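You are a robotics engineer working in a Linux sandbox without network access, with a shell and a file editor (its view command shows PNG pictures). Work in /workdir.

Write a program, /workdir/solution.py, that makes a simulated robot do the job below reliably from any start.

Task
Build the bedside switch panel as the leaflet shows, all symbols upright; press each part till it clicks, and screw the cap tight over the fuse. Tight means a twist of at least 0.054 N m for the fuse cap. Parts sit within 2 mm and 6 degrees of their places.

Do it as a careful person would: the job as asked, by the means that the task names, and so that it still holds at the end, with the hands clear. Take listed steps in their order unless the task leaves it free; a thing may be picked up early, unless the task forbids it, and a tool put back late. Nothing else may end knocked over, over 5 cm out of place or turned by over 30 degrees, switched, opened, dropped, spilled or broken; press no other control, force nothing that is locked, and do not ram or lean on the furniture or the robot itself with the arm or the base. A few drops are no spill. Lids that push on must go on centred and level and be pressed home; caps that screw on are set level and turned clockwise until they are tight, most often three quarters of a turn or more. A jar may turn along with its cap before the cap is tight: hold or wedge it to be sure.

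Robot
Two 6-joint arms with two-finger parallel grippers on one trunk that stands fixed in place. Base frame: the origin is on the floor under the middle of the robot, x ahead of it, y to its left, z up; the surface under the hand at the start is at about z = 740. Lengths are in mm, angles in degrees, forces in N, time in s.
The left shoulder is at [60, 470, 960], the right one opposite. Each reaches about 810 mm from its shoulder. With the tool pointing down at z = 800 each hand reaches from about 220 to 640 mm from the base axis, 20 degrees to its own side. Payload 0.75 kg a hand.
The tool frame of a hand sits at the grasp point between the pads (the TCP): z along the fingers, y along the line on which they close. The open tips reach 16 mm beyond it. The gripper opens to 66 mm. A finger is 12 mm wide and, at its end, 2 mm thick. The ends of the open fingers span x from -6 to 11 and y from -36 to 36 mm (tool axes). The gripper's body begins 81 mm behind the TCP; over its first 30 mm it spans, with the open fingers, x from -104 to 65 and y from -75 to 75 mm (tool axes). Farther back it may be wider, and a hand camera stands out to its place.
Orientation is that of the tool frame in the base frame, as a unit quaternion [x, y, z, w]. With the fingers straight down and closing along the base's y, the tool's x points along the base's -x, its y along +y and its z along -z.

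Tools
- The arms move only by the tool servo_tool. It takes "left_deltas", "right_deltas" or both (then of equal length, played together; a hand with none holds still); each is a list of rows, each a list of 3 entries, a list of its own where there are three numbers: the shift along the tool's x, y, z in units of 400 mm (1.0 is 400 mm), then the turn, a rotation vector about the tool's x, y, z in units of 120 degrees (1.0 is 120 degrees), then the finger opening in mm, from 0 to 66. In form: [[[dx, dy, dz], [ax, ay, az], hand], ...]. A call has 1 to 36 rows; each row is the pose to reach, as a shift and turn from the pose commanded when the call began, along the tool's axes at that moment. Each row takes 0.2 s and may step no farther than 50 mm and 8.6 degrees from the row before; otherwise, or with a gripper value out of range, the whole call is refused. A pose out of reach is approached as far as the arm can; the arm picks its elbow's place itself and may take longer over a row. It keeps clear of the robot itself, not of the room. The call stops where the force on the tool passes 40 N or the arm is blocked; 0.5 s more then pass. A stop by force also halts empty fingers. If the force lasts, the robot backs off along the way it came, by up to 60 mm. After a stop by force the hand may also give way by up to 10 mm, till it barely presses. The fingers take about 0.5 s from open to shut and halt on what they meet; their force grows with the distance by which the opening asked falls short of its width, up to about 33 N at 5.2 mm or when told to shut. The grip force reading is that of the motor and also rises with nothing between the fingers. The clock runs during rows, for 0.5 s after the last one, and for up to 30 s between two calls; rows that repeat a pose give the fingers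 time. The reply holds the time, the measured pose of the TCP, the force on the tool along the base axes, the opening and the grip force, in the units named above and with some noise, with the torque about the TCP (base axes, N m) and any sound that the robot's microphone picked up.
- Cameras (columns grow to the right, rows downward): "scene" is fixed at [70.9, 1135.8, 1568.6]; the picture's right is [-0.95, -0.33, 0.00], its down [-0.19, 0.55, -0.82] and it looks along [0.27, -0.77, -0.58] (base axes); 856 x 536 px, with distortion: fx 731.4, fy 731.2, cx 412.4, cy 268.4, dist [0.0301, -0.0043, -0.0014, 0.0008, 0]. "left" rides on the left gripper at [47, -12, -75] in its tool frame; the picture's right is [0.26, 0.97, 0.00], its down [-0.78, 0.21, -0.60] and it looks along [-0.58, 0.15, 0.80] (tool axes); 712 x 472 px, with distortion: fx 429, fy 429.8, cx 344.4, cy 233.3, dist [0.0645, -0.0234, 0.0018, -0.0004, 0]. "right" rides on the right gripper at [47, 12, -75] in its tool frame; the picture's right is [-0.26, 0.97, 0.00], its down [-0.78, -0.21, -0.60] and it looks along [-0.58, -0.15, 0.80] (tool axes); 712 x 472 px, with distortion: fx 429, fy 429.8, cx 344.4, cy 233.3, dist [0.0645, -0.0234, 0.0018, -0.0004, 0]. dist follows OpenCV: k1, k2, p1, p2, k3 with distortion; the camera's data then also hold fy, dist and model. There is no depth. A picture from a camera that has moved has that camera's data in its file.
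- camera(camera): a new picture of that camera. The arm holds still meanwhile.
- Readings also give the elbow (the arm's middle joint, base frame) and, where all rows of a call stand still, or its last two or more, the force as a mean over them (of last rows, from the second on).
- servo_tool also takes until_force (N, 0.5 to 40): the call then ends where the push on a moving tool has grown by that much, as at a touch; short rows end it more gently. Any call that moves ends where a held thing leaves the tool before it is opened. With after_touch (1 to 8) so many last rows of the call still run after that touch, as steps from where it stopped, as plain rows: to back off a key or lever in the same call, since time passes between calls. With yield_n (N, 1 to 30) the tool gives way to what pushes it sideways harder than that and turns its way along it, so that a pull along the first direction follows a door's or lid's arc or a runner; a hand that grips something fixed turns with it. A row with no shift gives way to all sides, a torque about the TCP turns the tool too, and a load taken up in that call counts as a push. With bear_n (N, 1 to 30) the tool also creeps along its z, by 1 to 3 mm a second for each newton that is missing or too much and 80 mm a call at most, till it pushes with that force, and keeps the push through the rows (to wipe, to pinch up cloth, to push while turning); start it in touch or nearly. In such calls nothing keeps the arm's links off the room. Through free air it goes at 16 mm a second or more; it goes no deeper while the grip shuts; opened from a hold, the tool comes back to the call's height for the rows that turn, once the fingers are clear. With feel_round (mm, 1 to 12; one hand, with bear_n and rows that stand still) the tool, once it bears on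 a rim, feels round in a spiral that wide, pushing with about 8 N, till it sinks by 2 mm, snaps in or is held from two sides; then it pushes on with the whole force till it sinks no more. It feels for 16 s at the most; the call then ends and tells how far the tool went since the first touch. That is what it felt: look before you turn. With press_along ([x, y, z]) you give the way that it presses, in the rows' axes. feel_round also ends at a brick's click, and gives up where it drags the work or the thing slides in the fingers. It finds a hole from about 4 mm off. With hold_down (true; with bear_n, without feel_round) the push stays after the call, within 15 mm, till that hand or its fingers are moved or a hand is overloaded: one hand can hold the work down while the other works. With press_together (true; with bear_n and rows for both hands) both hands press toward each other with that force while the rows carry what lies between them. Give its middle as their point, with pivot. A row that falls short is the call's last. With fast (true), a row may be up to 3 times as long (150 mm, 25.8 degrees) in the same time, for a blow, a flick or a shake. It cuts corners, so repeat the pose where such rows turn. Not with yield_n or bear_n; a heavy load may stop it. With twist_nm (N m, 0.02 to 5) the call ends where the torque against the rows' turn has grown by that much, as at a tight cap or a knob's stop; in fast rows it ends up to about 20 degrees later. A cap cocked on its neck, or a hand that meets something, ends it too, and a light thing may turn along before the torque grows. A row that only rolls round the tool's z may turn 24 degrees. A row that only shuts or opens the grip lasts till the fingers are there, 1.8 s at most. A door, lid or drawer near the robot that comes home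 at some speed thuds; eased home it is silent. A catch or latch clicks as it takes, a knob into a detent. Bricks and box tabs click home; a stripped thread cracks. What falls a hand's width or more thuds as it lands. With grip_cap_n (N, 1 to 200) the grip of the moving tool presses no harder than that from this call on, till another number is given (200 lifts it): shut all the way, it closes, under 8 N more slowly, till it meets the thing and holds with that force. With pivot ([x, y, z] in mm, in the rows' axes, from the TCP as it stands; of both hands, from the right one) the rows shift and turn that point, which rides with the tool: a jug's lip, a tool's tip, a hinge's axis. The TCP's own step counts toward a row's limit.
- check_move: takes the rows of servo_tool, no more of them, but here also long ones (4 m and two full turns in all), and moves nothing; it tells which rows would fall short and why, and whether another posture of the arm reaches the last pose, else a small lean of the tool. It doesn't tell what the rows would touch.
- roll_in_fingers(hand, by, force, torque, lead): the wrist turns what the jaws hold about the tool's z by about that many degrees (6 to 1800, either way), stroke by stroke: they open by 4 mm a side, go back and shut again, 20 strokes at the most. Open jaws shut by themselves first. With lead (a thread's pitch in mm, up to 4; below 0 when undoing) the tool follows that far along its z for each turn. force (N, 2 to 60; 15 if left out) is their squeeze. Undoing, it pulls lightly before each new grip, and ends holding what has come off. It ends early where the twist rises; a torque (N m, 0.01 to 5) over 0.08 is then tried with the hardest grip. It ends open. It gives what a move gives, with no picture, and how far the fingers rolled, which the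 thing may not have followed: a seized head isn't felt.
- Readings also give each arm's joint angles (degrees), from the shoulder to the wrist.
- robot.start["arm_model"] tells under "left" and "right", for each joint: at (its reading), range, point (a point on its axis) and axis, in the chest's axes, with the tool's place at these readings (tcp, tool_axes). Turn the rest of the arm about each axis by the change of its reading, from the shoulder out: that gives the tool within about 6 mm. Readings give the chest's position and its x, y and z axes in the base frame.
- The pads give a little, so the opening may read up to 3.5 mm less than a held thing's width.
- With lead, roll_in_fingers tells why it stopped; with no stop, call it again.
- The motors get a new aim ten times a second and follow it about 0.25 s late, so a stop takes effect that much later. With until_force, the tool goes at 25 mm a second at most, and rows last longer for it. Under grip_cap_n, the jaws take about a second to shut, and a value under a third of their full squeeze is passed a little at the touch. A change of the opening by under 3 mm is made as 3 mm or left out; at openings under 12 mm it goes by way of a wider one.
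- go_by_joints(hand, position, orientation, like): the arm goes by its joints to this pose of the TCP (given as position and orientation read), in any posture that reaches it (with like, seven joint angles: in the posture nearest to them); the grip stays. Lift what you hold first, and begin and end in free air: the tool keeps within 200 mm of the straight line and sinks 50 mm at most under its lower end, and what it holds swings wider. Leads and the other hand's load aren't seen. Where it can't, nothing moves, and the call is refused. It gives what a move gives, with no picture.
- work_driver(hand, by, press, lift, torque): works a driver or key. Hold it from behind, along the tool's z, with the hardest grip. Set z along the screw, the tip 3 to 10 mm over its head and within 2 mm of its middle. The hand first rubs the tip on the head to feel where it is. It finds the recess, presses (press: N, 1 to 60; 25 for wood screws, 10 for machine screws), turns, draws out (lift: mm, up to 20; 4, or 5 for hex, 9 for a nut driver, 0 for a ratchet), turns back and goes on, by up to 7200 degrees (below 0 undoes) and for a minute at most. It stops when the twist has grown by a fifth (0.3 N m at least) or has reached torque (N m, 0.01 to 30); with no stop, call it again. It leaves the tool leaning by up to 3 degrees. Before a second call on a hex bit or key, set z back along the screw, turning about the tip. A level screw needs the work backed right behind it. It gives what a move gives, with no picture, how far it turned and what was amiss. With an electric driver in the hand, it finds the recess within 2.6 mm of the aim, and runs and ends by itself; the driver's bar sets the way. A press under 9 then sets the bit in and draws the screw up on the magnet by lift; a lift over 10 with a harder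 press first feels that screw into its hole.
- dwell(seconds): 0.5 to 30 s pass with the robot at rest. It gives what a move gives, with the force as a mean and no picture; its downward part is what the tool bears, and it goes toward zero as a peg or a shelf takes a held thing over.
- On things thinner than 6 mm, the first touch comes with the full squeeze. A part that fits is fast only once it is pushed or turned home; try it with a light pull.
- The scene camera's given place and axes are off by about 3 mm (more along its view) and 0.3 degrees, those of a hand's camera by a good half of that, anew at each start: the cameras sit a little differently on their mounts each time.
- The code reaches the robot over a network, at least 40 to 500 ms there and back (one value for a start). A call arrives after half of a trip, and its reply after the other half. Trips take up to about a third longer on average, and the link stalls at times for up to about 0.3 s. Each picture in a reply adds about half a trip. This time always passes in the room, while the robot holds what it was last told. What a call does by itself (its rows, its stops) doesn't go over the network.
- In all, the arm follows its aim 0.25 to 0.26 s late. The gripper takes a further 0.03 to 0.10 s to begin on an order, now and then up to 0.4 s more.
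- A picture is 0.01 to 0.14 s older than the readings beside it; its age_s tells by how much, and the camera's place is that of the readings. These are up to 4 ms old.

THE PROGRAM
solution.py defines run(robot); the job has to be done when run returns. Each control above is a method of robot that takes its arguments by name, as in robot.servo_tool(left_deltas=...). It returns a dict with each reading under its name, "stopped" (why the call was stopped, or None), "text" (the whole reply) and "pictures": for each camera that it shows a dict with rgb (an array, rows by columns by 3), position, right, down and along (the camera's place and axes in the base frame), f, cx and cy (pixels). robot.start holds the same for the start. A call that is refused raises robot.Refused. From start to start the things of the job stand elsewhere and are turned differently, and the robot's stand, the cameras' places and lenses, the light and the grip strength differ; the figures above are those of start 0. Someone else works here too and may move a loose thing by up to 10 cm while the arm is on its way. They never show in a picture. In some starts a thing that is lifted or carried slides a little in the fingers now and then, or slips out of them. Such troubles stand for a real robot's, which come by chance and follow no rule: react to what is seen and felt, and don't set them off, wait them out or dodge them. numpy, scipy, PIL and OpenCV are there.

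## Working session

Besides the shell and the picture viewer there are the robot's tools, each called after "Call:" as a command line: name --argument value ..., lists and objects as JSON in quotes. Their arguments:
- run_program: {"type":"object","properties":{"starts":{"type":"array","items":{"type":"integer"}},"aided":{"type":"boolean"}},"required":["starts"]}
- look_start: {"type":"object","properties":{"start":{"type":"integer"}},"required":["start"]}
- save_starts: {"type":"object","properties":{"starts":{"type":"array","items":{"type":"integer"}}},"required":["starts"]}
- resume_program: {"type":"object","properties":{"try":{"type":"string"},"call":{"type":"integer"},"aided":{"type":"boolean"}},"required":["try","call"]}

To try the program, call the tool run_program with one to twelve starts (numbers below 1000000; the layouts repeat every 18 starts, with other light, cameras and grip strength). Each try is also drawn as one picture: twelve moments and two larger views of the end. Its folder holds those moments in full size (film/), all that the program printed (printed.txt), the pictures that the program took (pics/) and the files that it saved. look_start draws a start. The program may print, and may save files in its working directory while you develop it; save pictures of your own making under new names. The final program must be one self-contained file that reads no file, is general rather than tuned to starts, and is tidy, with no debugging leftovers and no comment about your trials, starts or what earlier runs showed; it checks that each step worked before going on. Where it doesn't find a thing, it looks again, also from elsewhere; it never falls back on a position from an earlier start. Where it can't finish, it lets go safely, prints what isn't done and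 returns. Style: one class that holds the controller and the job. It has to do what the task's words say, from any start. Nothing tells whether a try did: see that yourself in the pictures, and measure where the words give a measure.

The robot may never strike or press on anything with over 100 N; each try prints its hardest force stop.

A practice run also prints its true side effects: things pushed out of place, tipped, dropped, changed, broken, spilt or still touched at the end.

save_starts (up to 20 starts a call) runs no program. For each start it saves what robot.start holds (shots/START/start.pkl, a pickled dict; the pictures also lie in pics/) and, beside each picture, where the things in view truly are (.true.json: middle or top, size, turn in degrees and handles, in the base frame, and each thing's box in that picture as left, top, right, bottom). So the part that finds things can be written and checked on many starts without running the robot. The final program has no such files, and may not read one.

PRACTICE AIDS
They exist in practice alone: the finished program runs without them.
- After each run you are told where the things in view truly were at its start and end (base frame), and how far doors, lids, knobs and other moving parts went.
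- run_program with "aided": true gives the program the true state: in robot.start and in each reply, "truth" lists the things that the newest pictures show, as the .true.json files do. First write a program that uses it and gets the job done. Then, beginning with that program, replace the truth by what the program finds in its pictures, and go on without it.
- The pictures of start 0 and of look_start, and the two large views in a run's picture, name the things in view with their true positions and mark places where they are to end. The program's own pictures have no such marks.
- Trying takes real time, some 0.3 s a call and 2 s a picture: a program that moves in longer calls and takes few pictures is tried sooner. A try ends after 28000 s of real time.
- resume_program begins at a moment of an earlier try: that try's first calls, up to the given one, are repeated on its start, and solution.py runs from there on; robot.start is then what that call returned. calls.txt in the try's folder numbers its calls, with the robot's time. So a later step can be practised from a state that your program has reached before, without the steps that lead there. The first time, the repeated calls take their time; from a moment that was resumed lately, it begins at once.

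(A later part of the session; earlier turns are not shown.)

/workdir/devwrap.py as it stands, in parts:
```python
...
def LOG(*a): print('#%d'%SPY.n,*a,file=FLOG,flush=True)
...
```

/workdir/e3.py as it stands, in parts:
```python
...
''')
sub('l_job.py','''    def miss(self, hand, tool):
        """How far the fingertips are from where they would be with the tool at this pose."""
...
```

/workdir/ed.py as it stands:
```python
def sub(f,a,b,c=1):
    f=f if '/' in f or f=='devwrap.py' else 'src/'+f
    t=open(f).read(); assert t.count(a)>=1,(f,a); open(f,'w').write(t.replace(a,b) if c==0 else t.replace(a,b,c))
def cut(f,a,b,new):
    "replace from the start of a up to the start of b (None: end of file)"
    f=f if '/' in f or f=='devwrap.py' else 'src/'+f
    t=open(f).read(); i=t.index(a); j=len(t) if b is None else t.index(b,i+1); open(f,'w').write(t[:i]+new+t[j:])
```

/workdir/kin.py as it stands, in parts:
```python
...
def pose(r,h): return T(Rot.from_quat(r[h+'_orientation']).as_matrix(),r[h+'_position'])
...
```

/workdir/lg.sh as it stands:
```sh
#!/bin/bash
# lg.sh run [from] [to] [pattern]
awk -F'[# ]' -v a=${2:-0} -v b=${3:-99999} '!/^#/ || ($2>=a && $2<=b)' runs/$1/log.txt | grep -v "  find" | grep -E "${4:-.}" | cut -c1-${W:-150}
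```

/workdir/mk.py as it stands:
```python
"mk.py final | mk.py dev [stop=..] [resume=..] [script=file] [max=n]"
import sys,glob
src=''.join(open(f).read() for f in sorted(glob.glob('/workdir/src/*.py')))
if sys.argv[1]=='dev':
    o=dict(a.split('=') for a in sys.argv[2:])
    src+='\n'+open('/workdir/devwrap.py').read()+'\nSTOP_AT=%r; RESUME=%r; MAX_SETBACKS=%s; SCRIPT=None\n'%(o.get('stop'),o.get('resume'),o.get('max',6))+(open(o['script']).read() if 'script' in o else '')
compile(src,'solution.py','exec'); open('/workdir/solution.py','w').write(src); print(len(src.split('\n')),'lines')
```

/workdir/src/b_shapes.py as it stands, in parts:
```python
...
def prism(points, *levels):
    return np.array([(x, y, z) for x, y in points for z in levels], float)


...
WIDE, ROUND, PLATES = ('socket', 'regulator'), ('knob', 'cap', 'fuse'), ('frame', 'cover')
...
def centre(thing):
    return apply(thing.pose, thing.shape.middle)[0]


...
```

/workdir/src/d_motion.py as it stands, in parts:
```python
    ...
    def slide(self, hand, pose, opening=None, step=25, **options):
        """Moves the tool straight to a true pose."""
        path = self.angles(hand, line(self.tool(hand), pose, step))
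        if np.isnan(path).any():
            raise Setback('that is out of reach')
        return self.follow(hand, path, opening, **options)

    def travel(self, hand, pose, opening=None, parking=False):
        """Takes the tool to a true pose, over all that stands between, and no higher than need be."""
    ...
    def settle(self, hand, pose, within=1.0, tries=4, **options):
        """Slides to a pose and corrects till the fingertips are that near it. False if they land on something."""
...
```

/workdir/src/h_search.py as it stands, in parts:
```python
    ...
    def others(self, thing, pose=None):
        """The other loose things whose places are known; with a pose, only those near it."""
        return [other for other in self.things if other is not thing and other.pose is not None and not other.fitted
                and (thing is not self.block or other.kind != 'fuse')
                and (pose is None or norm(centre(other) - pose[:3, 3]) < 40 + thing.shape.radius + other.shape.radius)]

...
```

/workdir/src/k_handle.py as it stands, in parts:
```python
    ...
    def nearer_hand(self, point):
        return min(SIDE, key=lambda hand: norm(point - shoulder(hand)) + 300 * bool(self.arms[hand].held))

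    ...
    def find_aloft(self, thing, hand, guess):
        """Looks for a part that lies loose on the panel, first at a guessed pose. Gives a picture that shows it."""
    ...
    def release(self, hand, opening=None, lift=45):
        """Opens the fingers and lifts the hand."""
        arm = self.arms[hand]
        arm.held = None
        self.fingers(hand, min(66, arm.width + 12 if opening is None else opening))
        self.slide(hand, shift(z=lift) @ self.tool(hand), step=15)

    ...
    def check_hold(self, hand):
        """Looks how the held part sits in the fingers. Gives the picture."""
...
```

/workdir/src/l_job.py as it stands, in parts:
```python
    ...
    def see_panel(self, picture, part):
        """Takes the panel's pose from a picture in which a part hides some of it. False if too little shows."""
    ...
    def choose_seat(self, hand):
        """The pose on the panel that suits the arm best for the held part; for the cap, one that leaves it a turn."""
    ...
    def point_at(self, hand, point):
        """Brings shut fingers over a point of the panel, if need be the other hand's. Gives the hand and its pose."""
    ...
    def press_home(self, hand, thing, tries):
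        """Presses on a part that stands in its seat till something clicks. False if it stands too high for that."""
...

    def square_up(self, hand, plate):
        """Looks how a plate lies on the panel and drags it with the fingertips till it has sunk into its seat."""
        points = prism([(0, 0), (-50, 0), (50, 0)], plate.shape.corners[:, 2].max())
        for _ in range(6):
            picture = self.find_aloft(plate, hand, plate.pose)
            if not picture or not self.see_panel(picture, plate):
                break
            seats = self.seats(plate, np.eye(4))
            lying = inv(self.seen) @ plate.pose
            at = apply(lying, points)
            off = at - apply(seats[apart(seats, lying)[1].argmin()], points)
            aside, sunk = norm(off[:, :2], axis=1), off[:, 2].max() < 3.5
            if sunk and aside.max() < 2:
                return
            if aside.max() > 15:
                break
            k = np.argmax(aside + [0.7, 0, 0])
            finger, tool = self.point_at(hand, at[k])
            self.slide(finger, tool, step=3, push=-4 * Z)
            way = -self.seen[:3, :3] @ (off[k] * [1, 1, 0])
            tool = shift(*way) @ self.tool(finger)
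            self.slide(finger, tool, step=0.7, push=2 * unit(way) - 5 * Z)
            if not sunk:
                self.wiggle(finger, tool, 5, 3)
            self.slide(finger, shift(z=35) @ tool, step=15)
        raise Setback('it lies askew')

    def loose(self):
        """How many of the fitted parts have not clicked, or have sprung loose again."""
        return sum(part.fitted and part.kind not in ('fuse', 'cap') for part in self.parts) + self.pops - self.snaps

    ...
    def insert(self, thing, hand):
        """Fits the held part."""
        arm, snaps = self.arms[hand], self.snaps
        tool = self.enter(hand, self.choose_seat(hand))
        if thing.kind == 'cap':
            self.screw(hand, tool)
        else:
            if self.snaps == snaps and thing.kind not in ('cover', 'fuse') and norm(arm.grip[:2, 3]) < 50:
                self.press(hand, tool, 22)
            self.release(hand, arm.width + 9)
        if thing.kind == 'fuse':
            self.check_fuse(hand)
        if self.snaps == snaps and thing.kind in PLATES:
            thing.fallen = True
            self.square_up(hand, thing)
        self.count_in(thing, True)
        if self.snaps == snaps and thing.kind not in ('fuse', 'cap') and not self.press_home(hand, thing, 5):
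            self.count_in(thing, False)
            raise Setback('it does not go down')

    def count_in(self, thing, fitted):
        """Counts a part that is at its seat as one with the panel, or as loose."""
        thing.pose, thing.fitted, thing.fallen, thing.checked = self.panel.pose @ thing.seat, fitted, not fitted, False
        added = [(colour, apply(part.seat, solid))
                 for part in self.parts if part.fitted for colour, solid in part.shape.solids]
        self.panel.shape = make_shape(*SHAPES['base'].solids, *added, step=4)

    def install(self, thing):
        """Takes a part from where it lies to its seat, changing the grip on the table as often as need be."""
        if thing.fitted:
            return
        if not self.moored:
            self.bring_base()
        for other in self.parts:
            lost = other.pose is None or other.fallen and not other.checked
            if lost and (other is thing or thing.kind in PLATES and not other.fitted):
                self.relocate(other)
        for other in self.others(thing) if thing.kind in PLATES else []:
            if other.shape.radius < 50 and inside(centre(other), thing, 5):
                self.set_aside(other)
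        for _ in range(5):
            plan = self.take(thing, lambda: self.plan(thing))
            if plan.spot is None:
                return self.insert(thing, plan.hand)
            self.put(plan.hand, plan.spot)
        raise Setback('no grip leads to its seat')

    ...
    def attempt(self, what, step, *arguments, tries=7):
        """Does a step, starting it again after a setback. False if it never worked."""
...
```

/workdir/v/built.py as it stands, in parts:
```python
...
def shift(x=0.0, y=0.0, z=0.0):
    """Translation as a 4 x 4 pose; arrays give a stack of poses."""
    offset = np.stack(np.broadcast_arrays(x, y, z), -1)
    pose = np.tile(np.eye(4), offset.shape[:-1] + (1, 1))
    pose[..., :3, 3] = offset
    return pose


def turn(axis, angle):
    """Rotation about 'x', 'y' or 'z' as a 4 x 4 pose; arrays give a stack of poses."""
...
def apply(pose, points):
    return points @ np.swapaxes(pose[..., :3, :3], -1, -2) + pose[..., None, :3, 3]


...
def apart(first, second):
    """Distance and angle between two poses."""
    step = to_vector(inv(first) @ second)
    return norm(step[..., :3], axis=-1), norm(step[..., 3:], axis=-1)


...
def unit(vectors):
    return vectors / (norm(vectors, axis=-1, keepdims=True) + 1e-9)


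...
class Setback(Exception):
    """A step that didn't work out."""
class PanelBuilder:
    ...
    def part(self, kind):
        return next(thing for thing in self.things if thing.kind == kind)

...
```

```bash
cd /workdir && W=170 ./lg.sh 057_start9 | head -90
```

```text
#573   hold cover w 19.1 0.89/104 [-1.4 -0.7 1.2 -0.0 0.2 -0.2] | true cover d=[0.3 3.5 1.0] y-89 t0 z818.0
#573   aim 0.64/194 panel moved [-0.1 -0.0 1.0 0.1 -0.1 0.3]
#574     slide push 0.0 miss [1.6 -0.5 1.2] F [-0.8 -1.7 1.2] w 19.1
#575     slide push 0.0 miss [0.7 -0.2 0.8] F [-1.8 -4.0 -0.1] w 19.1
#576     slide push 0.0 miss [-0.6 -0.3 0.5] F [-3.7 -7.4 0.1] w 19.1
#577     slide push 0.0 miss [0.3 0.6 2.1] F [-1.4 -1.3 3.7] w 19.1
#578     slide push 0.0 miss [0.3 0.6 1.9] F [-0.3 -0.6 9.1] w 19.1
#579     slide push 0.0 miss [0.4 0.7 1.9] F [1.1 1.2 8.3] w 19.1
#580     slide push 0.0 miss [0.6 0.7 4.9] F [-0.8 -0.9 15.2] w 19.1
#581     wiggle 4 miss [0.8 0.6 5.0] F [-3.3 -6.2 19.6]
#582     wiggle 6 miss [0.9 0.7 4.9] F [-2.3 -3.4 19.0]
#584   hold cover w 19.1 0.87/98 [-0.1 0.0 0.1 0.1 0.1 0.1] | true cover d=[0.4 3.5 0.1] y-90 t1 z817.0
#584   aim 0.66/201 panel moved [-0.3 -0.4 0.6 0.0 -0.1 -0.0]
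#585     slide push 0.0 miss [0.3 1.2 1.8] F [-0.2 -1.3 1.9] w 19.1
#586     slide push 0.0 miss [1.3 0.6 1.2] F [0.7 -0.2 0.9] w 19.1
#587     slide push 0.0 miss [0.3 -0.5 0.8] F [0.6 -0.9 -0.1] w 19.1
#588     slide push 0.0 miss [0.9 0.5 2.5] F [0.4 -0.1 3.4] w 19.1
#589     slide push 0.0 miss [0.9 0.5 2.3] F [0.3 -1.3 5.7] w 19.1
#590     slide push 0.0 miss [1.0 0.6 2.3] F [0.4 1.9 8.5] w 19.1
#591     slide push 0.0 miss [1.1 0.6 5.3] F [-3.0 -6.3 13.2] w 19.1
#592     wiggle 4 miss [1.3 0.7 5.3] F [-0.8 -2.2 18.9]
#593     wiggle 6 miss [1.5 1.2 5.2] F [-2.6 -5.2 16.6]
#595   hold cover w 19.1 0.83/103 [-0.2 -0.0 0.6 0.2 -0.1 -0.1] | true cover d=[-0.1 3.7 0.3] y-89 t1 z819.0
#595   aim 0.67/220 panel moved [0.4 -0.0 1.0 0.0 -0.2 -0.0]
#596     slide push 0.0 miss [0.3 0.5 1.3] F [-0.8 -0.7 1.9] w 19.1
#597     slide push 0.0 miss [0.3 -1.6 -1.3] F [-4.0 -7.0 -0.1] w 19.1
#598     slide push 0.0 miss [-0.6 -1.0 -1.3] F [1.6 3.9 -5.7] w 19.1
#599     slide push 0.0 miss [0.9 1.6 2.7] F [0.3 1.3 1.8] w 19.1
#600     slide push 0.0 miss [1.1 1.7 2.2] F [1.3 1.3 6.8] w 19.1
#601     slide push 0.0 miss [1.0 1.6 2.4] F [0.0 -0.2 5.2] w 19.4
#602     slide push 0.0 miss [1.1 1.6 5.4] F [-1.9 -5.2 9.0] w 19.1
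#603     wiggle 4 miss [1.3 1.5 5.3] F [-2.4 -3.7 15.7]
#604     wiggle 6 miss [1.4 1.6 5.4] F [-2.2 -6.2 15.4]
#606   hold cover w 19.1 0.89/95 [-0.1 -0.2 -0.1 0.1 0.1 0.1] | true cover d=[0.6 2.8 0.6] y-89 t0 z819.0
#606   aim 0.66/218 panel moved [-0.2 -0.0 0.9 0.0 -0.2 0.0]
#607     slide push 0.0 miss [1.3 1.1 2.7] F [1.3 -0.3 1.1] w 19.1
#608     slide push 0.0 miss [-2.0 -0.4 -1.4] F [-1.9 -1.4 0.9] w 19.1
#609     slide push 0.0 miss [0.7 -0.2 0.5] F [0.3 -1.5 -3.0] w 19.1
#610     slide push 0.0 miss [0.9 1.4 2.4] F [-1.4 -4.2 3.0] w 19.4
#611     slide push 0.0 miss [0.8 1.5 2.3] F [-3.1 -6.9 2.6] w 19.1
#612     slide push 0.0 miss [0.9 1.6 2.3] F [2.7 6.6 2.1] w 19.1
#613     slide push 0.0 miss [1.2 1.7 5.2] F [-0.9 -0.7 14.4] w 19.1
#614     wiggle 4 miss [1.3 1.5 5.4] F [-2.7 -5.1 16.8]
#615     wiggle 6 miss [1.4 1.5 5.4] F [-0.3 -0.6 18.2]
#617   hold cover w 19.1 0.86/99 [0.2 0.5 -0.2 -0.2 0.1 0.1] | true cover d=[0.3 3.8 -0.1] y-89 t1 z817.0
#617   aim 0.68/209 panel moved [-0.2 0.3 1.1 0.1 -0.2 0.1]
#618     slide push 0.0 miss [1.3 1.3 3.0] F [-4.3 -5.4 1.0] w 19.1
#619     slide push 0.0 miss [0.6 -0.3 -0.1] F [-2.4 -6.1 0.3] w 19.1
#620     slide push 0.0 miss [-0.8 -0.3 0.3] F [1.3 0.3 -2.7] w 19.1
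#621     slide push 0.0 miss [1.1 1.2 2.3] F [-1.0 -0.4 4.7] w 19.1
#622     slide push 0.0 miss [1.1 1.3 2.3] F [1.4 1.5 8.7] w 19.1
#623     slide push 0.0 miss [1.2 1.2 2.3] F [-1.1 -1.3 8.3] w 19.1
#624     slide push 0.0 miss [1.3 1.3 5.3] F [-1.2 -1.2 15.1] w 19.1
#625     wiggle 4 miss [1.5 1.2 5.4] F [-3.5 -6.3 18.1]
#626     wiggle 6 miss [1.6 1.1 5.2] F [-1.0 -3.8 19.7]
#628   hold cover w 19.1 0.87/98 [-0.0 -0.5 -0.5 0.1 -0.2 0.0] | true cover d=[-0.0 3.0 0.6] y-89 t1 z818.0
#628   aim 0.64/207 panel moved [0.2 -0.1 0.9 0.0 -0.2 -0.1]
#629     slide push 0.0 miss [0.1 0.1 0.3] F [-4.5 -7.7 1.6] w 19.1
#630     slide push 0.0 miss [0.6 2.0 2.1] F [0.3 0.2 3.9] w 19.1
#631     slide push 0.0 miss [0.5 2.0 1.7] F [3.1 8.5 2.9] w 19.1
#632     slide push 0.0 miss [0.5 1.7 1.9] F [0.7 1.8 1.2] w 19.4
#633     slide push 0.0 miss [1.1 2.0 4.8] F [-0.2 -1.0 14.2] w 19.1
#634     wiggle 4 miss [1.2 1.9 4.9] F [-2.1 -4.3 15.2]
#635     wiggle 6 miss [1.1 2.0 4.8] F [-1.6 -4.6 14.5]
#637   hold cover w 19.1 0.88/100 [-0.2 0.2 0.7 0.3 -0.0 -0.2] | true cover d=[0.8 2.8 0.4] y-90 t0 z819.0
#637   aim 0.66/222 panel moved [-0.0 0.1 0.9 0.1 -0.2 -0.1]
#638     slide push 0.0 miss [1.6 -0.1 1.4] F [0.8 1.1 1.1] w 19.1
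#639     slide push 0.0 miss [-0.9 0.3 0.1] F [-4.0 -8.2 0.1] w 19.1
#640     slide push 0.0 miss [0.3 0.0 -0.0] F [2.0 3.1 -0.9] w 19.1
#641     slide push 0.0 miss [1.1 0.8 2.5] F [0.7 0.2 4.3] w 19.1
#642     slide push 0.0 miss [0.9 0.7 2.4] F [-2.0 -4.2 4.3] w 19.4
#643     slide push 0.0 miss [1.1 0.9 2.5] F [-1.4 -3.2 5.3] w 19.1
#644     slide push 0.0 miss [1.1 0.8 5.4] F [-3.6 -6.2 11.0] w 19.1
#645     wiggle 4 miss [1.5 0.8 5.5] F [-3.2 -6.8 19.5]
#646     wiggle 6 miss [1.5 0.8 5.4] F [-1.0 -2.8 19.2]
#648   hold cover w 19.1 0.88/99 [-0.2 0.2 -0.2 -0.0 -0.1 0.1] | true cover d=[0.0 3.2 -0.0] y-90 t1 z817.0
#648   aim 0.62/217 panel moved [-0.4 0.1 0.8 0.2 -0.2 0.5]
#649     slide push 0.0 miss [0.7 1.1 1.7] F [0.6 2.4 2.1] w 19.1
#650     slide push 0.0 miss [-0.3 0.5 -0.1] F [3.6 6.1 -1.5] w 19.1
#651     slide push 0.0 miss [0.6 0.1 2.5] F [1.0 0.4 6.5] w 19.1
#652     slide push 0.0 miss [0.5 0.2 2.6] F [-4.0 -7.9 2.0] w 19.1
#653     slide push 0.0 miss [0.5 0.2 2.5] F [-5.4 -8.3 4.4] w 19.1
#654     slide push 0.0 miss [1.2 1.3 5.2] F [-2.0 -4.5 10.9] w 19.1
#655     wiggle 4 miss [1.4 1.1 5.4] F [-4.2 -8.8 18.1]
#656     wiggle 6 miss [1.6 1.3 5.2] F [-1.6 -3.9 20.9]
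#657 setback it does not go in
#657 ==== cover real 162 sim 1140
#659   hold cover w 19.1 0.86/96 [0.7 -0.0 -0.8 -0.3 0.2 0.1] | true cover d=[2.2 4.6 0.3] y-101 t1 z762.0
#662     slide push 0.0 miss [-1.2 0.6 0.4] F [-7.1 -5.3 4.9] w 19.1
#664 ==== take cover real 172 sim 1149
```

```bash
cd /workdir && W=170 ./lg.sh 057_start9 664 | grep -v slide | head -40; cat > s1.py <<'E'
def SCRIPT(J):
    c=J.part('cover'); h='right'; arm=J.arms[h]
    seat=J.choose_seat(h)
    J.travel(h,shift(z=28)@J.panel.pose@seat@arm.grip)
    J.see_panel(J.check_hold(h),c)
    tool=J.seen@shift(*OFF[:2],17)@turn('z',OFF[2])@seat@arm.grip
    J.settle(h,tool,0.6,3,step=4); J.release(h,arm.width+9)
    c.fallen=True
    try:
        J.square_up(h,c); J.count_in(c,True); LOG('home',J.press_home(h,c,5))
    except Setback as e:
        LOG('setback',e); J.attempt('cover',J.install,c,tries=3)
OFF=(-4,2,1.5)
E
python3 mk.py dev resume=055_start9/ck_571.pkl script=s1.py
```

```text
#664 ==== take cover real 172 sim 1149
#664   plan cover right lean 24 q [24.0 59.0 55.0 19.0 56.0 -66.0] -> None 0.1s
#666   observe cover True 0.80/296 [593.7 -152.2 0.0] y80.2 t0.0  moved 2.1 0.2 | true cover d=[2.7 6.8 -0.2] y-100 t0 z740.0
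#671 ==== insert cover real 178 sim 1157
#673   hold cover w 23.1 0.91/154 [-1.1 -0.6 1.1 0.1 0.3 0.2] | true cover d=[1.3 3.9 0.5] y-89 t0 z817.0
#673   aim 0.68/247 panel moved [0.1 0.2 0.8 -0.1 0.1 -0.5]
#687   aloft cover True 0.76/668 off [-1.3 1.6 2.1 -0.0 -0.3 -179.9] | true cover d=[1.5 3.9 0.5] y-90 t0 z795.0
#687   aim 0.78/666 panel moved [-1.1 1.8 0.7 0.1 0.1 0.1]
#694     heard: snap
#696    press_on [0.0 0.0 63.2] gap 1.1 12 0
#707   observe base True 0.80/1931 [370.6 21.6 0.0] y-89.0 t0.0  moved 0.2 0.0 | true base d=[0.1 3.6 13.3] y-89 t0 z740.0
#707 ==== end real 295 sim 1240
#707 cpu 60 rss 315
#707 ==== end real 295 sim 1240
2046 lines
```

Call:
resume_program --try "055_start9" --call 571 --aided true

```text
start 9: the program ran to its end; ended at 1266 s after 134 calls; force stops 0; side effects: none; picture: runs/058_start9/film.png
truly, at the start (base frame, mm): switch panel base middle [601.0, 118.0, 766.0], turned -84.0 degrees; fuse middle [432.0, -238.0, 756.0], turned -92.0 degrees; grid frame middle [613.0, 367.0, 745.0], turned 84.0 degrees; light switch middle [436.0, 296.0, 751.0], turned 26.0 degrees; light switch middle [347.0, 8.0, 751.0], turned -107.0 degrees; lamp switch middle [474.0, 376.0, 751.0], turned 86.0 degrees; cooling switch middle [464.0, -100.0, 751.0], turned -17.0 degrees; fan regulator middle [445.0, 32.0, 761.0], turned -90.0 degrees; socket module middle [320.0, 404.0, 755.0], turned -20.0 degrees; charger module middle [457.0, 116.0, 751.0], turned -97.0 degrees; privacy switch middle [401.0, 428.0, 751.0], turned 49.0 degrees; housekeeping switch middle [422.0, 210.0, 751.0], turned -96.0 degrees; fuse holder middle [375.0, -77.0, 751.0], turned 171.0 degrees; fuse cap middle [528.0, -35.0, 749.0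], turned -179.0 degrees; cover plate middle [609.0, -174.0, 745.0], turned -76.0 degrees; regulator knob middle [370.0, -169.0, 747.0], turned 106.0 degrees
truly, at the end (base frame, mm): switch panel base middle [368.0, 16.0, 766.0], turned -90.0 degrees; fuse middle [432.0, -238.0, 756.0], turned -92.0 degrees; grid frame middle [368.0, 16.0, 793.0], turned -90.0 degrees; light switch middle [403.0, 50.0, 795.0], turned -89.0 degrees; light switch middle [402.0, 72.0, 795.0], turned -90.0 degrees; lamp switch middle [403.0, 27.0, 795.0], turned -89.0 degrees; cooling switch middle [403.0, 5.0, 795.0], turned -90.0 degrees; fan regulator middle [403.0, -29.0, 798.0], turned -89.0 degrees; socket module middle [333.0, 60.0, 793.0], turned -90.0 degrees; charger module middle [333.0, 27.0, 793.0], turned -90.0 degrees; privacy switch middle [333.0, 4.0, 795.0], turned -89.0 degrees; housekeeping switch middle [333.0, -18.0, 795.0], turned -89.0 degrees; fuse holder middle [333.0, -41.0, 795.0], turned -90.0 degrees; fuse cap middle [320.0, -149.0, 749.0], turned 66.0 degrees; cover plate middle [368.0, 16.0, 800.0], turned -89.0 degrees; regulator knob middle [370.0, -169.0, 747.0], turned 106.0 degrees
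truly, parts that move: breakfast box left front ear turns from 90 (shut) to 0 (open) degrees: -0 at the start, -0 to -0 on the way, -0 at the end
cover there is no way to take it
cover there is no way to take it
cover there is no way to take it
```

```bash
cd /workdir && W=170 ./lg.sh 058_start9 | head -60
```

```text
#573   hold cover w 19.1 0.89/104 [-1.2 -0.6 0.3 -0.5 0.4 0.1] | true cover d=[0.9 4.1 0.2] y-90 t0 z818.0
#573   aim 0.67/191 panel moved [-0.2 0.0 0.8 0.1 -0.1 0.3]
#574     slide push 0.0 miss [0.4 -1.0 0.1] F [-4.9 -9.3 -0.5] w 19.1
#575     slide push 0.0 miss [0.9 -0.5 0.2] F [-0.2 -1.2 -1.7] w 19.1
#576     slide push 0.0 miss [0.1 -0.8 0.2] F [-2.9 -5.0 -1.5] w 19.1
#584   aloft cover True 0.89/1130 off [-4.4 1.3 10.6 0.2 -0.0 -179.8] | true cover d=[1.0 3.9 -0.0] y-89 t0 z804.0
#584   aim 0.78/526 panel moved [0.4 0.1 0.9 0.1 0.2 -0.0]
#588     slide push 4.0 miss [-0.6 -0.2 1.2] F [1.7 5.1 15.3] w 0.0
#589     slide push 5.391818000542323 miss [-1.1 0.8 -3.8] F [8.9 16.5 -0.1] w 0.0
#590     wiggle 3 miss [-1.8 -0.7 -2.4] F [-1.3 -1.8 -1.2]
#597   aloft cover True 0.89/968 off [-3.9 -0.5 6.3 5.4 0.0 -179.7] | true cover d=[0.3 4.2 -0.3] y-89 t4 z794.0
#597   aim 0.78/636 panel moved [-0.1 0.0 0.9 0.1 0.2 -0.0]
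#600     slide push 4.0 miss [0.2 -1.3 1.8] F [1.3 2.9 13.9] w 0.0
#601     slide push 5.390531756106693 miss [-1.7 1.4 -0.1] F [8.4 16.4 2.7] w 0.0
#602     wiggle 3 miss [-1.1 -1.6 1.5] F [-5.9 -10.0 -1.1]
#609   aloft cover True 0.90/934 off [-1.8 -0.5 6.7 -5.5 0.0 179.9] | true cover d=[1.3 4.2 0.1] y-90 t4 z794.0
#609   aim 0.78/620 panel moved [0.2 0.0 1.2 0.2 0.0 -0.1]
#612     slide push 4.0 miss [-0.3 -0.9 1.5] F [2.6 3.4 14.8] w 0.0
#613     slide push 5.384530246765332 miss [-1.3 1.5 0.1] F [7.5 15.8 2.8] w 0.0
#614     wiggle 3 miss [0.3 -2.4 1.2] F [-5.2 -8.8 -0.9]
#621   aloft cover True 0.90/957 off [-2.1 -0.3 6.6 5.4 -0.1 -179.8] | true cover d=[0.6 4.2 0.0] y-89 t4 z794.0
#621   aim 0.80/619 panel moved [-0.1 0.1 0.8 0.2 0.1 0.1]
#624     slide push 4.0 miss [-0.4 -0.7 1.5] F [3.6 5.2 15.6] w 0.0
#625     slide push 5.387349877105114 miss [-1.4 0.5 0.2] F [8.9 16.7 3.7] w 0.0
#626     wiggle 3 miss [-1.0 0.6 0.2] F [-7.6 -11.1 6.9]
#633   aloft cover True 0.87/939 off [-1.2 -0.6 6.8 5.5 -0.0 -179.8] | true cover d=[0.4 4.5 0.2] y-89 t3 z794.0
#633   aim 0.79/621 panel moved [0.1 0.1 1.0 0.2 0.0 -0.0]
#636     slide push 4.0 miss [-0.3 -0.7 1.2] F [2.7 5.9 14.9] w 0.0
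#637     slide push 5.3837778408284604 miss [-1.3 0.8 0.2] F [8.9 16.5 1.8] w 0.0
#638     wiggle 3 miss [-0.9 0.7 0.1] F [-6.4 -10.8 7.3]
#645   aloft cover True 0.89/960 off [-1.4 -0.0 6.5 5.3 -0.2 -179.8] | true cover d=[1.1 4.6 -0.1] y-89 t3 z794.0
#645   aim 0.81/613 panel moved [-0.2 -0.1 0.6 0.1 0.0 0.1]
#649     slide push 4.0 miss [-1.7 -1.6 1.5] F [-2.6 -3.6 14.9] w 0.0
#650     slide push 5.387053026295828 miss [-0.6 1.4 0.1] F [7.5 15.7 2.3] w 0.0
#651     wiggle 3 miss [-1.7 -1.8 -2.7] F [1.2 0.1 -1.9]
#652 setback it lies askew
#652 ==== cover real 126 sim 1141
#652   plan cover right lean 3 q [53.0 46.0 64.0 -8.0 74.0 -126.0] -> None 3.2s
#654   observe cover False 0.44/203 [369.0 21.3 60.1] y91.1 t3.4  moved 0.0 0.0 | true cover d=[1.1 5.6 4.9] y-89 t0 z795.0
#667   aloft cover True 0.90/583 off [0.6 -0.7 2.2 -0.0 0.5 0.1] | true cover d=[0.3 3.5 0.6] y-89 t0 z795.0
#667 !! SETBACK <run_path>.Setback: there is no way to take it
#673   observe cover True 0.91/484 [368.4 19.8 55.8] y-88.8 t0.5  moved 0.2 0.0 | true cover d=[0.4 3.7 0.6] y-89 t0 z795.0
#673 ==== take cap real 173 sim 1186
#673   plan cap right lean 0 q [53.0 34.0 102.0 -6.0 46.0 -35.0] -> [325.0 -140.0 0.0] y-140.0 t0.0 7.5s
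#676   observe cap True 0.61/77 [326.3 -137.1 -0.0] y-121.8 t0.0 known moved 2.1 1.8 | true cap d=[2.3 3.9 0.5] y80 t0 z740.0
#682   hold cap w 16.3 0.09/65 [-6.4 -1.5 1.5 -2.2 15.5 0.2] | true cap d=[1.5 2.7 0.4] y61 t0 z763.0
#684     slide push 0.0 miss [-0.5 0.2 2.8] F [-8.0 -9.6 9.6] w 16.3
#686 ==== take cover real 203 sim 1218
#686 !! SETBACK <run_path>.Setback: there is no way to take it
#693   observe cover True 0.91/483 [368.4 19.9 55.8] y-88.8 t0.5  moved 0.2 0.1 | true cover d=[0.4 3.9 0.6] y-89 t0 z795.0
#693 ==== take cap real 221 sim 1235
#693   plan cap right lean 0 q [53.0 33.0 103.0 -6.0 45.0 -15.0] -> [325.0 -140.0 0.0] y-140.0 t0.0 6.9s
#696   observe cap True 0.66/77 [324.3 -142.7 0.0] y-141.0 t0.0 known moved 2.9 1.0 | true cap d=[2.3 4.3 0.5] y63 t0 z740.0
#701   hold cap w 16.5 0.19/65 [-6.5 -1.4 -2.2 -2.2 16.5 -1.0] | true cap d=[1.7 3.8 -3.6] y63 t0 z762.0
#703     slide push 0.0 miss [0.4 -0.4 0.1] F [-3.4 -5.1 2.3] w 16.5
#705 ==== take cover real 244 sim 1266
#705 !! SETBACK <run_path>.Setback: there is no way to take it
#705 ==== end real 248 sim 1266
#705 cpu 50 rss 242
#705 ==== end real 248 sim 1266
```

```bash
cd /workdir && cat > e4.py <<'E'
from ed import *
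cut('l_job.py','    def square_up(self','    def loose(self)','''    def misfit(self, plate, panel):
        """Three points on top of a plate, in the panel's frame, and how far each is from where it belongs."""
        points = prism([(0, 0), (-50, 0), (50, 0)], plate.shape.corners[:, 2].max())
        lying, seats = inv(panel) @ plate.pose, self.seats(plate, np.eye(4))
        at = apply(lying, points)
        return at, at - apply(seats[apart(seats, lying)[1].argmin()], points)

    def square_up(self, hand, plate):
        """Looks how a plate lies on the panel and drags it with the fingertips till it has sunk into its seat."""
        plate.fallen = True
        for _ in range(7):
            picture = self.find_aloft(plate, hand, plate.pose)
            if not picture or not self.see_panel(picture, plate):
                break
            at, off = self.misfit(plate, self.seen)
            aside, sunk = norm(off[:, :2], axis=1), off[:, 2].max() < 3.5
            if sunk and aside.max() < 2:
                return
            if aside.max() > 15:
                break
            k = np.argmax(aside + [0.7, 0, 0])
            way = -self.seen[:3, :3] @ (off[k] * [1, 1, 0])
            finger, tool = self.point_at(hand, at[k])
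            self.slide(finger, tool, step=3, push=-3 * Z)
            tool = shift(*way + 2.5 * (not sunk) * unit(way)) @ self.tool(finger)
            self.slide(finger, tool, step=0.6, push=3 * unit(way) - 5 * Z)
            self.slide(finger, shift(z=35) @ self.tool(finger), step=15)
        raise Setback('it lies askew')

''')
cut('l_job.py',"        if self.snaps == snaps and thing.kind in PLATES:","    def count_in(",'''        if self.snaps == snaps and thing.kind not in ('fuse', 'cap'):
            self.finish(thing, hand)
        self.count_in(thing, True)

    def finish(self, thing, hand):
        """Presses home a part that lies at its seat."""
        if thing.kind in PLATES:
            self.square_up(hand, thing)
        self.count_in(thing, True)
        if not self.press_home(hand, thing, 5):
            self.count_in(thing, False)
            raise Setback('it does not go down')

''')
sub('l_job.py','''        for other in self.others(thing) if thing.kind in PLATES else []:
''','''        if thing.kind in PLATES and norm(self.misfit(thing, self.panel.pose)[1][:, :2], axis=1).max() < 12:
            return self.finish(thing, self.nearer_hand(centre(thing)))
        for other in self.others(thing) if thing.kind in PLATES else []:
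''')
E
python3 e4.py; cat > s1.py <<'E'
def SCRIPT(J):
    c=J.part('cover'); h='right'; arm=J.arms[h]
    seat=J.choose_seat(h)
    J.travel(h,shift(z=28)@J.panel.pose@seat@arm.grip)
    J.see_panel(J.check_hold(h),c)
    tool=J.seen@shift(*OFF[:2],OFF[3])@turn('z',OFF[2])@seat@arm.grip
    J.settle(h,tool,0.6,3,step=4); J.release(h,arm.width+9)
    c.fallen=True; c.checked=False
    J.attempt('cover',J.install,c,tries=3)
OFF=(-4,2,1.5,17)
E
python3 mk.py dev resume=055_start9/ck_571.pkl script=s1.py
```

```text
2052 lines
```

Call:
resume_program --try "055_start9" --call 571 --aided true

```text
start 9: the program ran to its end; ended at 1110 s after 68 calls; force stops 0; side effects: none; picture: runs/059_start9/film.png
truly, at the start (base frame, mm): switch panel base middle [601.0, 118.0, 766.0], turned -84.0 degrees; fuse middle [432.0, -238.0, 756.0], turned -92.0 degrees; grid frame middle [613.0, 367.0, 745.0], turned 84.0 degrees; light switch middle [436.0, 296.0, 751.0], turned 26.0 degrees; light switch middle [347.0, 8.0, 751.0], turned -107.0 degrees; lamp switch middle [474.0, 376.0, 751.0], turned 86.0 degrees; cooling switch middle [464.0, -100.0, 751.0], turned -17.0 degrees; fan regulator middle [445.0, 32.0, 761.0], turned -90.0 degrees; socket module middle [320.0, 404.0, 755.0], turned -20.0 degrees; charger module middle [457.0, 116.0, 751.0], turned -97.0 degrees; privacy switch middle [401.0, 428.0, 751.0], turned 49.0 degrees; housekeeping switch middle [422.0, 210.0, 751.0], turned -96.0 degrees; fuse holder middle [375.0, -77.0, 751.0], turned 171.0 degrees; fuse cap middle [528.0, -35.0, 749.0], turned -179.0 degrees; cover plate middle [609.0, -174.0, 745.0], turned -76.0 degrees; regulator knob middle [370.0, -169.0, 747.0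], turned 106.0 degrees
truly, at the end (base frame, mm): switch panel base middle [368.0, 16.0, 766.0], turned -90.0 degrees; fuse middle [432.0, -238.0, 756.0], turned -92.0 degrees; grid frame middle [368.0, 16.0, 793.0], turned -90.0 degrees; light switch middle [403.0, 50.0, 795.0], turned -89.0 degrees; light switch middle [402.0, 72.0, 795.0], turned -90.0 degrees; lamp switch middle [403.0, 27.0, 795.0], turned -89.0 degrees; cooling switch middle [403.0, 5.0, 795.0], turned -90.0 degrees; fan regulator middle [403.0, -29.0, 798.0], turned -89.0 degrees; socket module middle [333.0, 60.0, 793.0], turned -90.0 degrees; charger module middle [333.0, 27.0, 793.0], turned -90.0 degrees; privacy switch middle [333.0, 4.0, 795.0], turned -89.0 degrees; housekeeping switch middle [333.0, -18.0, 795.0], turned -90.0 degrees; fuse holder middle [333.0, -41.0, 795.0], turned -90.0 degrees; fuse cap middle [324.0, -141.0, 749.0], turned 80.0 degrees; cover plate middle [368.0, 16.0, 799.0], turned -89.0 degrees; regulator knob middle [370.0, -169.0, 747.0], turned 106.0 degrees
truly, parts that move: breakfast box left front ear turns from 90 (shut) to 0 (open) degrees: -0 at the start, -0 to -0 on the way, -0 at the end
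```

```bash
cd /workdir && W=170 ./lg.sh 059_start9 577 | head -60; sed -i 's/^OFF=.*/OFF=(3,-5,-3,24)/' s1.py; python3 mk.py dev resume=055_start9/ck_571.pkl script=s1.py
```

```text
#577 ==== cover real 9 sim 1017
#590   aloft cover True 0.84/1028 off [-4.8 0.2 10.8 0.1 -0.1 1.4] | true cover d=[0.9 4.2 0.2] y-88 t0 z804.0
#596   aloft cover True 0.84/1025 off [-4.7 0.4 10.6 0.1 -0.1 1.4] | true cover d=[1.1 4.1 0.0] y-88 t0 z804.0
#596   aim 0.74/604 panel moved [0.4 0.1 1.4 0.2 -0.0 -0.0]
#599     slide push 3.0 miss [-0.3 1.3 -2.8] F [0.0 0.7 5.1] w 0.0
#600     slide push 5.830179448990064 miss [1.8 2.8 0.0] F [-6.3 12.0 7.8] w 0.0
#607   aloft cover True 0.88/959 off [-1.0 0.3 6.6 -0.1 -3.6 -0.3] | true cover d=[1.3 4.3 0.0] y-90 t3 z794.0
#607   aim 0.75/653 panel moved [-0.3 -0.2 1.2 0.2 0.1 0.0]
#611     slide push 3.0 miss [-1.0 1.0 1.4] F [-0.8 2.2 13.8] w 0.0
#612     slide push 5.836837369309024 miss [1.9 3.4 0.0] F [-6.8 13.0 8.9] w 0.0
#619   aloft cover True 0.87/964 off [-0.4 0.5 6.5 -0.1 -3.6 -0.3] | true cover d=[1.2 4.1 -0.1] y-90 t3 z794.0
#619   aim 0.75/650 panel moved [-0.0 -0.1 1.1 0.1 0.1 -0.0]
#622     slide push 3.0 miss [-0.9 1.3 -3.0] F [-0.5 2.1 6.3] w 0.0
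#623     slide push 5.837411646686439 miss [2.3 2.2 -0.2] F [-5.0 10.3 8.1] w 0.0
#630   aloft cover True 0.90/753 off [1.2 0.2 2.1 0.1 0.4 0.1] | true cover d=[0.7 4.2 0.5] y-89 t0 z795.0
#630   aim 0.77/712 panel moved [-0.1 -0.1 1.9 0.2 0.2 -0.1]
#633     slide push 2.0 miss [-0.8 1.1 1.4] F [-4.1 6.3 8.3] w 0.0
#634     slide push 2.0 miss [-0.7 1.0 1.4] F [-6.3 7.6 5.9] w 0.0
#635     slide push 7.0 miss [-0.5 0.9 1.3] F [-1.7 3.6 12.5] w 0.0
#636     slide push 12.0 miss [-0.3 0.8 1.1] F [-6.5 9.4 19.2] w 0.0
#637     heard: snap
#637     slide push 17.0 miss [-0.7 1.1 -0.0] F [-3.2 5.0 27.6] w 0.0
#639    press_on [0.0 0.0 63.2] gap -0.0 12 0
#639 ==== end real 87 sim 1110
#639 cpu 9 rss 230
#639 ==== end real 87 sim 1110
2052 lines
```

Call:
resume_program --try "055_start9" --call 571 --aided true

```text
start 9: the program ran to its end; ended at 1100 s after 57 calls; force stops 0; side effects: none; picture: runs/060_start9/film.png
truly, at the start (base frame, mm): switch panel base middle [601.0, 118.0, 766.0], turned -84.0 degrees; fuse middle [432.0, -238.0, 756.0], turned -92.0 degrees; grid frame middle [613.0, 367.0, 745.0], turned 84.0 degrees; light switch middle [436.0, 296.0, 751.0], turned 26.0 degrees; light switch middle [347.0, 8.0, 751.0], turned -107.0 degrees; lamp switch middle [474.0, 376.0, 751.0], turned 86.0 degrees; cooling switch middle [464.0, -100.0, 751.0], turned -17.0 degrees; fan regulator middle [445.0, 32.0, 761.0], turned -90.0 degrees; socket module middle [320.0, 404.0, 755.0], turned -20.0 degrees; charger module middle [457.0, 116.0, 751.0], turned -97.0 degrees; privacy switch middle [401.0, 428.0, 751.0], turned 49.0 degrees; housekeeping switch middle [422.0, 210.0, 751.0], turned -96.0 degrees; fuse holder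 middle [375.0, -77.0, 751.0], turned 171.0 degrees; fuse cap middle [528.0, -35.0, 749.0], turned -179.0 degrees; cover plate middle [609.0, -174.0, 745.0], turned -76.0 degrees; regulator knob middle [370.0, -169.0, 747.0], turned 106.0 degrees
truly, at the end (base frame, mm): switch panel base middle [368.0, 16.0, 766.0], turned -90.0 degrees; fuse middle [432.0, -238.0, 756.0], turned -92.0 degrees; grid frame middle [368.0, 16.0, 793.0], turned -90.0 degrees; light switch middle [403.0, 50.0, 795.0], turned -89.0 degrees; light switch middle [402.0, 72.0, 795.0], turned -90.0 degrees; lamp switch middle [403.0, 27.0, 795.0], turned -89.0 degrees; cooling switch middle [403.0, 5.0, 795.0], turned -90.0 degrees; fan regulator middle [403.0, -29.0, 798.0], turned -89.0 degrees; socket module middle [333.0, 60.0, 793.0], turned -90.0 degrees; charger module middle [333.0, 27.0, 793.0], turned -90.0 degrees; privacy switch middle [333.0, 4.0, 795.0], turned -89.0 degrees; housekeeping switch middle [333.0, -18.0, 795.0], turned -90.0 degrees; fuse holder middle [333.0, -41.0, 795.0], turned -90.0 degrees; fuse cap middle [324.0, -141.0, 749.0], turned 80.0 degrees; cover plate middle [368.0, 16.0, 799.0], turned -90.0 degrees; regulator knob middle [370.0, -169.0, 747.0], turned 106.0 degrees
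truly, parts that move: breakfast box left front ear turns from 90 (shut) to 0 (open) degrees: -0 at the start, -0 to -0 on the way, -0 at the end
```

```bash
cd /workdir && W=170 ./lg.sh 060_start9 577 | head -60
```

```text
#589   aloft cover True 0.85/1015 off [1.9 -3.7 12.9 -0.3 1.5 -2.4] | true cover d=[1.2 4.4 0.3] y-92 t2 z803.0
#595   aloft cover True 0.86/1023 off [1.9 -3.6 12.8 -0.2 1.5 -2.4] | true cover d=[1.3 4.3 0.2] y-92 t2 z803.0
#595   aim 0.75/606 panel moved [0.6 -0.4 1.4 0.1 -0.2 -0.2]
#599     slide push 3.0 miss [-0.3 0.0 1.8] F [-0.1 0.9 10.2] w 0.0
#600     slide push 5.829526504033852 miss [-6.5 -3.4 0.0] F [-7.9 8.8 8.7] w 0.0
#607   aloft cover True 0.84/1047 off [3.3 -1.4 12.5 -0.1 1.6 -1.8] | true cover d=[1.2 4.4 -0.1] y-91 t2 z803.0
#607   aim 0.77/612 panel moved [-0.4 0.3 1.2 0.3 -0.2 0.1]
#611     slide push 3.0 miss [-1.1 0.5 1.7] F [-1.5 1.1 12.4] w 0.0
#612     slide push 5.835815326826188 miss [1.3 4.6 -4.5] F [6.0 -9.5 -1.1] w 0.0
#619   aloft cover True 0.89/703 off [0.6 -0.2 2.3 -0.1 0.2 0.1] | true cover d=[0.5 3.7 0.7] y-89 t0 z795.0
#619   aim 0.75/706 panel moved [-0.2 -0.5 2.1 0.1 0.1 -0.0]
#622     slide push 2.0 miss [-0.5 1.4 1.1] F [-1.3 1.8 8.3] w 0.0
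#623     slide push 2.0 miss [-0.3 1.3 1.1] F [-8.2 12.2 7.0] w 0.0
#624     slide push 7.0 miss [-0.2 1.1 1.1] F [-5.2 7.8 11.9] w 0.0
#625     slide push 12.0 miss [0.1 0.8 1.0] F [-2.7 5.2 19.0] w 0.0
#626     heard: snap
#626     slide push 17.0 miss [-0.2 1.5 0.2] F [1.2 -1.1 21.9] w 0.0
#628    press_on [0.0 0.0 63.2] gap 0.2 12 0
#628 ==== end real 65 sim 1100
#628 cpu 12 rss 249
#628 ==== end real 65 sim 1100
```

```bash
cd /workdir && sed -i 's/push=3 \* unit(way) - 5 \* Z/push=4 * (unit(way) - Z)/' src/l_job.py && sed -i 's/^OFF=.*/OFF=(38,-25,14,30)/' s1.py; python3 mk.py dev resume=055_start9/ck_571.pkl script=s1.py
```

```text
2052 lines
```

Call:
resume_program --try "055_start9" --call 571 --aided true

```text
start 9: the program ran to its end; ended at 1107 s after 66 calls; force stops 0; side effects: none; picture: runs/061_start9/film.png
truly, at the start (base frame, mm): switch panel base middle [601.0, 118.0, 766.0], turned -84.0 degrees; fuse middle [432.0, -238.0, 756.0], turned -92.0 degrees; grid frame middle [613.0, 367.0, 745.0], turned 84.0 degrees; light switch middle [436.0, 296.0, 751.0], turned 26.0 degrees; light switch middle [347.0, 8.0, 751.0], turned -107.0 degrees; lamp switch middle [474.0, 376.0, 751.0], turned 86.0 degrees; cooling switch middle [464.0, -100.0, 751.0], turned -17.0 degrees; fan regulator middle [445.0, 32.0, 761.0], turned -90.0 degrees; socket module middle [320.0, 404.0, 755.0], turned -20.0 degrees; charger module middle [457.0, 116.0, 751.0], turned -97.0 degrees; privacy switch middle [401.0, 428.0, 751.0], turned 49.0 degrees; housekeeping switch middle [422.0, 210.0, 751.0], turned -96.0 degrees; fuse holder middle [375.0, -77.0, 751.0], turned 171.0 degrees; fuse cap middle [528.0, -35.0, 749.0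], turned -179.0 degrees; cover plate middle [609.0, -174.0, 745.0], turned -76.0 degrees; regulator knob middle [370.0, -169.0, 747.0], turned 106.0 degrees
truly, at the end (base frame, mm): switch panel base middle [369.0, 15.0, 766.0], turned -90.0 degrees; fuse middle [432.0, -238.0, 756.0], turned -92.0 degrees; grid frame middle [369.0, 15.0, 793.0], turned -90.0 degrees; light switch middle [404.0, 49.0, 795.0], turned -89.0 degrees; light switch middle [404.0, 72.0, 795.0], turned -90.0 degrees; lamp switch middle [404.0, 27.0, 795.0], turned -90.0 degrees; cooling switch middle [404.0, 4.0, 795.0], turned -90.0 degrees; fan regulator middle [404.0, -30.0, 798.0], turned -89.0 degrees; socket module middle [334.0, 60.0, 793.0], turned -90.0 degrees; charger module middle [334.0, 26.0, 793.0], turned -90.0 degrees; privacy switch middle [334.0, 4.0, 795.0], turned -89.0 degrees; housekeeping switch middle [334.0, -19.0, 795.0], turned -90.0 degrees; fuse holder middle [334.0, -41.0, 795.0], turned -90.0 degrees; fuse cap middle [324.0, -141.0, 749.0], turned 80.0 degrees; cover plate middle [369.0, 15.0, 799.0], turned -90.0 degrees; regulator knob middle [370.0, -169.0, 747.0], turned 106.0 degrees
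truly, parts that move: breakfast box left front ear turns from 90 (shut) to 0 (open) degrees: -0 at the start, -0 to -0 on the way, -0 at the end
```

```bash
cd /workdir && W=170 ./lg.sh 061_start9 577 | grep -v slide | head -60
```

```text
#578 ==== cover real 13 sim 1020
#591   aloft cover True 0.32/111 off [37.9 -26.6 16.8 4.9 -0.1 14.3] | true cover d=[1.5 3.9 0.2] y-75 t5 z802.0
#591 ==== take cover real 34 sim 1042
#591   plan cover left lean 14 q [61.0 39.0 77.0 -4.0 50.0 -15.0] -> None 0.1s
#593   observe cover True 0.94/275 [342.9 -18.2 70.4] y-74.6 t4.9  moved 0.2 0.0 | true cover d=[1.5 3.7 0.2] y-75 t5 z802.0
#598 ==== insert cover real 41 sim 1055
#600   hold cover w 23.1 0.92/162 [-0.2 -0.1 0.2 -0.1 0.3 -0.1] | true cover d=[0.4 4.6 0.2] y-89 t0 z817.0
#600   aim 0.73/267 panel moved [0.9 -0.2 0.8 -0.1 0.1 -0.2]
#608     wiggle 4 miss [1.2 -1.3 2.7] F [-1.0 1.6 12.6]
#609     wiggle 6 miss [1.3 -1.4 2.7] F [-1.8 3.0 13.8]
#611   hold cover w 23.1 0.89/162 [-0.1 -0.2 -0.1 -0.0 -0.0 0.0] | true cover d=[0.8 4.7 0.7] y-90 t0 z819.0
#611   aim 0.69/307 panel moved [-0.5 0.2 1.2 -0.7 0.1 -0.6]
#619     wiggle 4 miss [1.2 -0.5 2.5] F [-3.1 5.5 11.8]
#627   aloft cover True 0.86/711 off [1.0 1.0 2.2 0.1 0.5 0.9] | true cover d=[0.7 3.9 0.6] y-89 t0 z795.0
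#627   aim 0.76/706 panel moved [-0.1 0.7 1.7 0.2 0.1 0.5]
#635     heard: snap
#637    press_on [0.0 0.0 63.2] gap 0.3 12 0
#637 ==== end real 100 sim 1107
#637 cpu 12 rss 241
#637 ==== end real 100 sim 1107
```

```bash
cd /workdir && python3 mk.py dev max=10
```

```text
2042 lines
```

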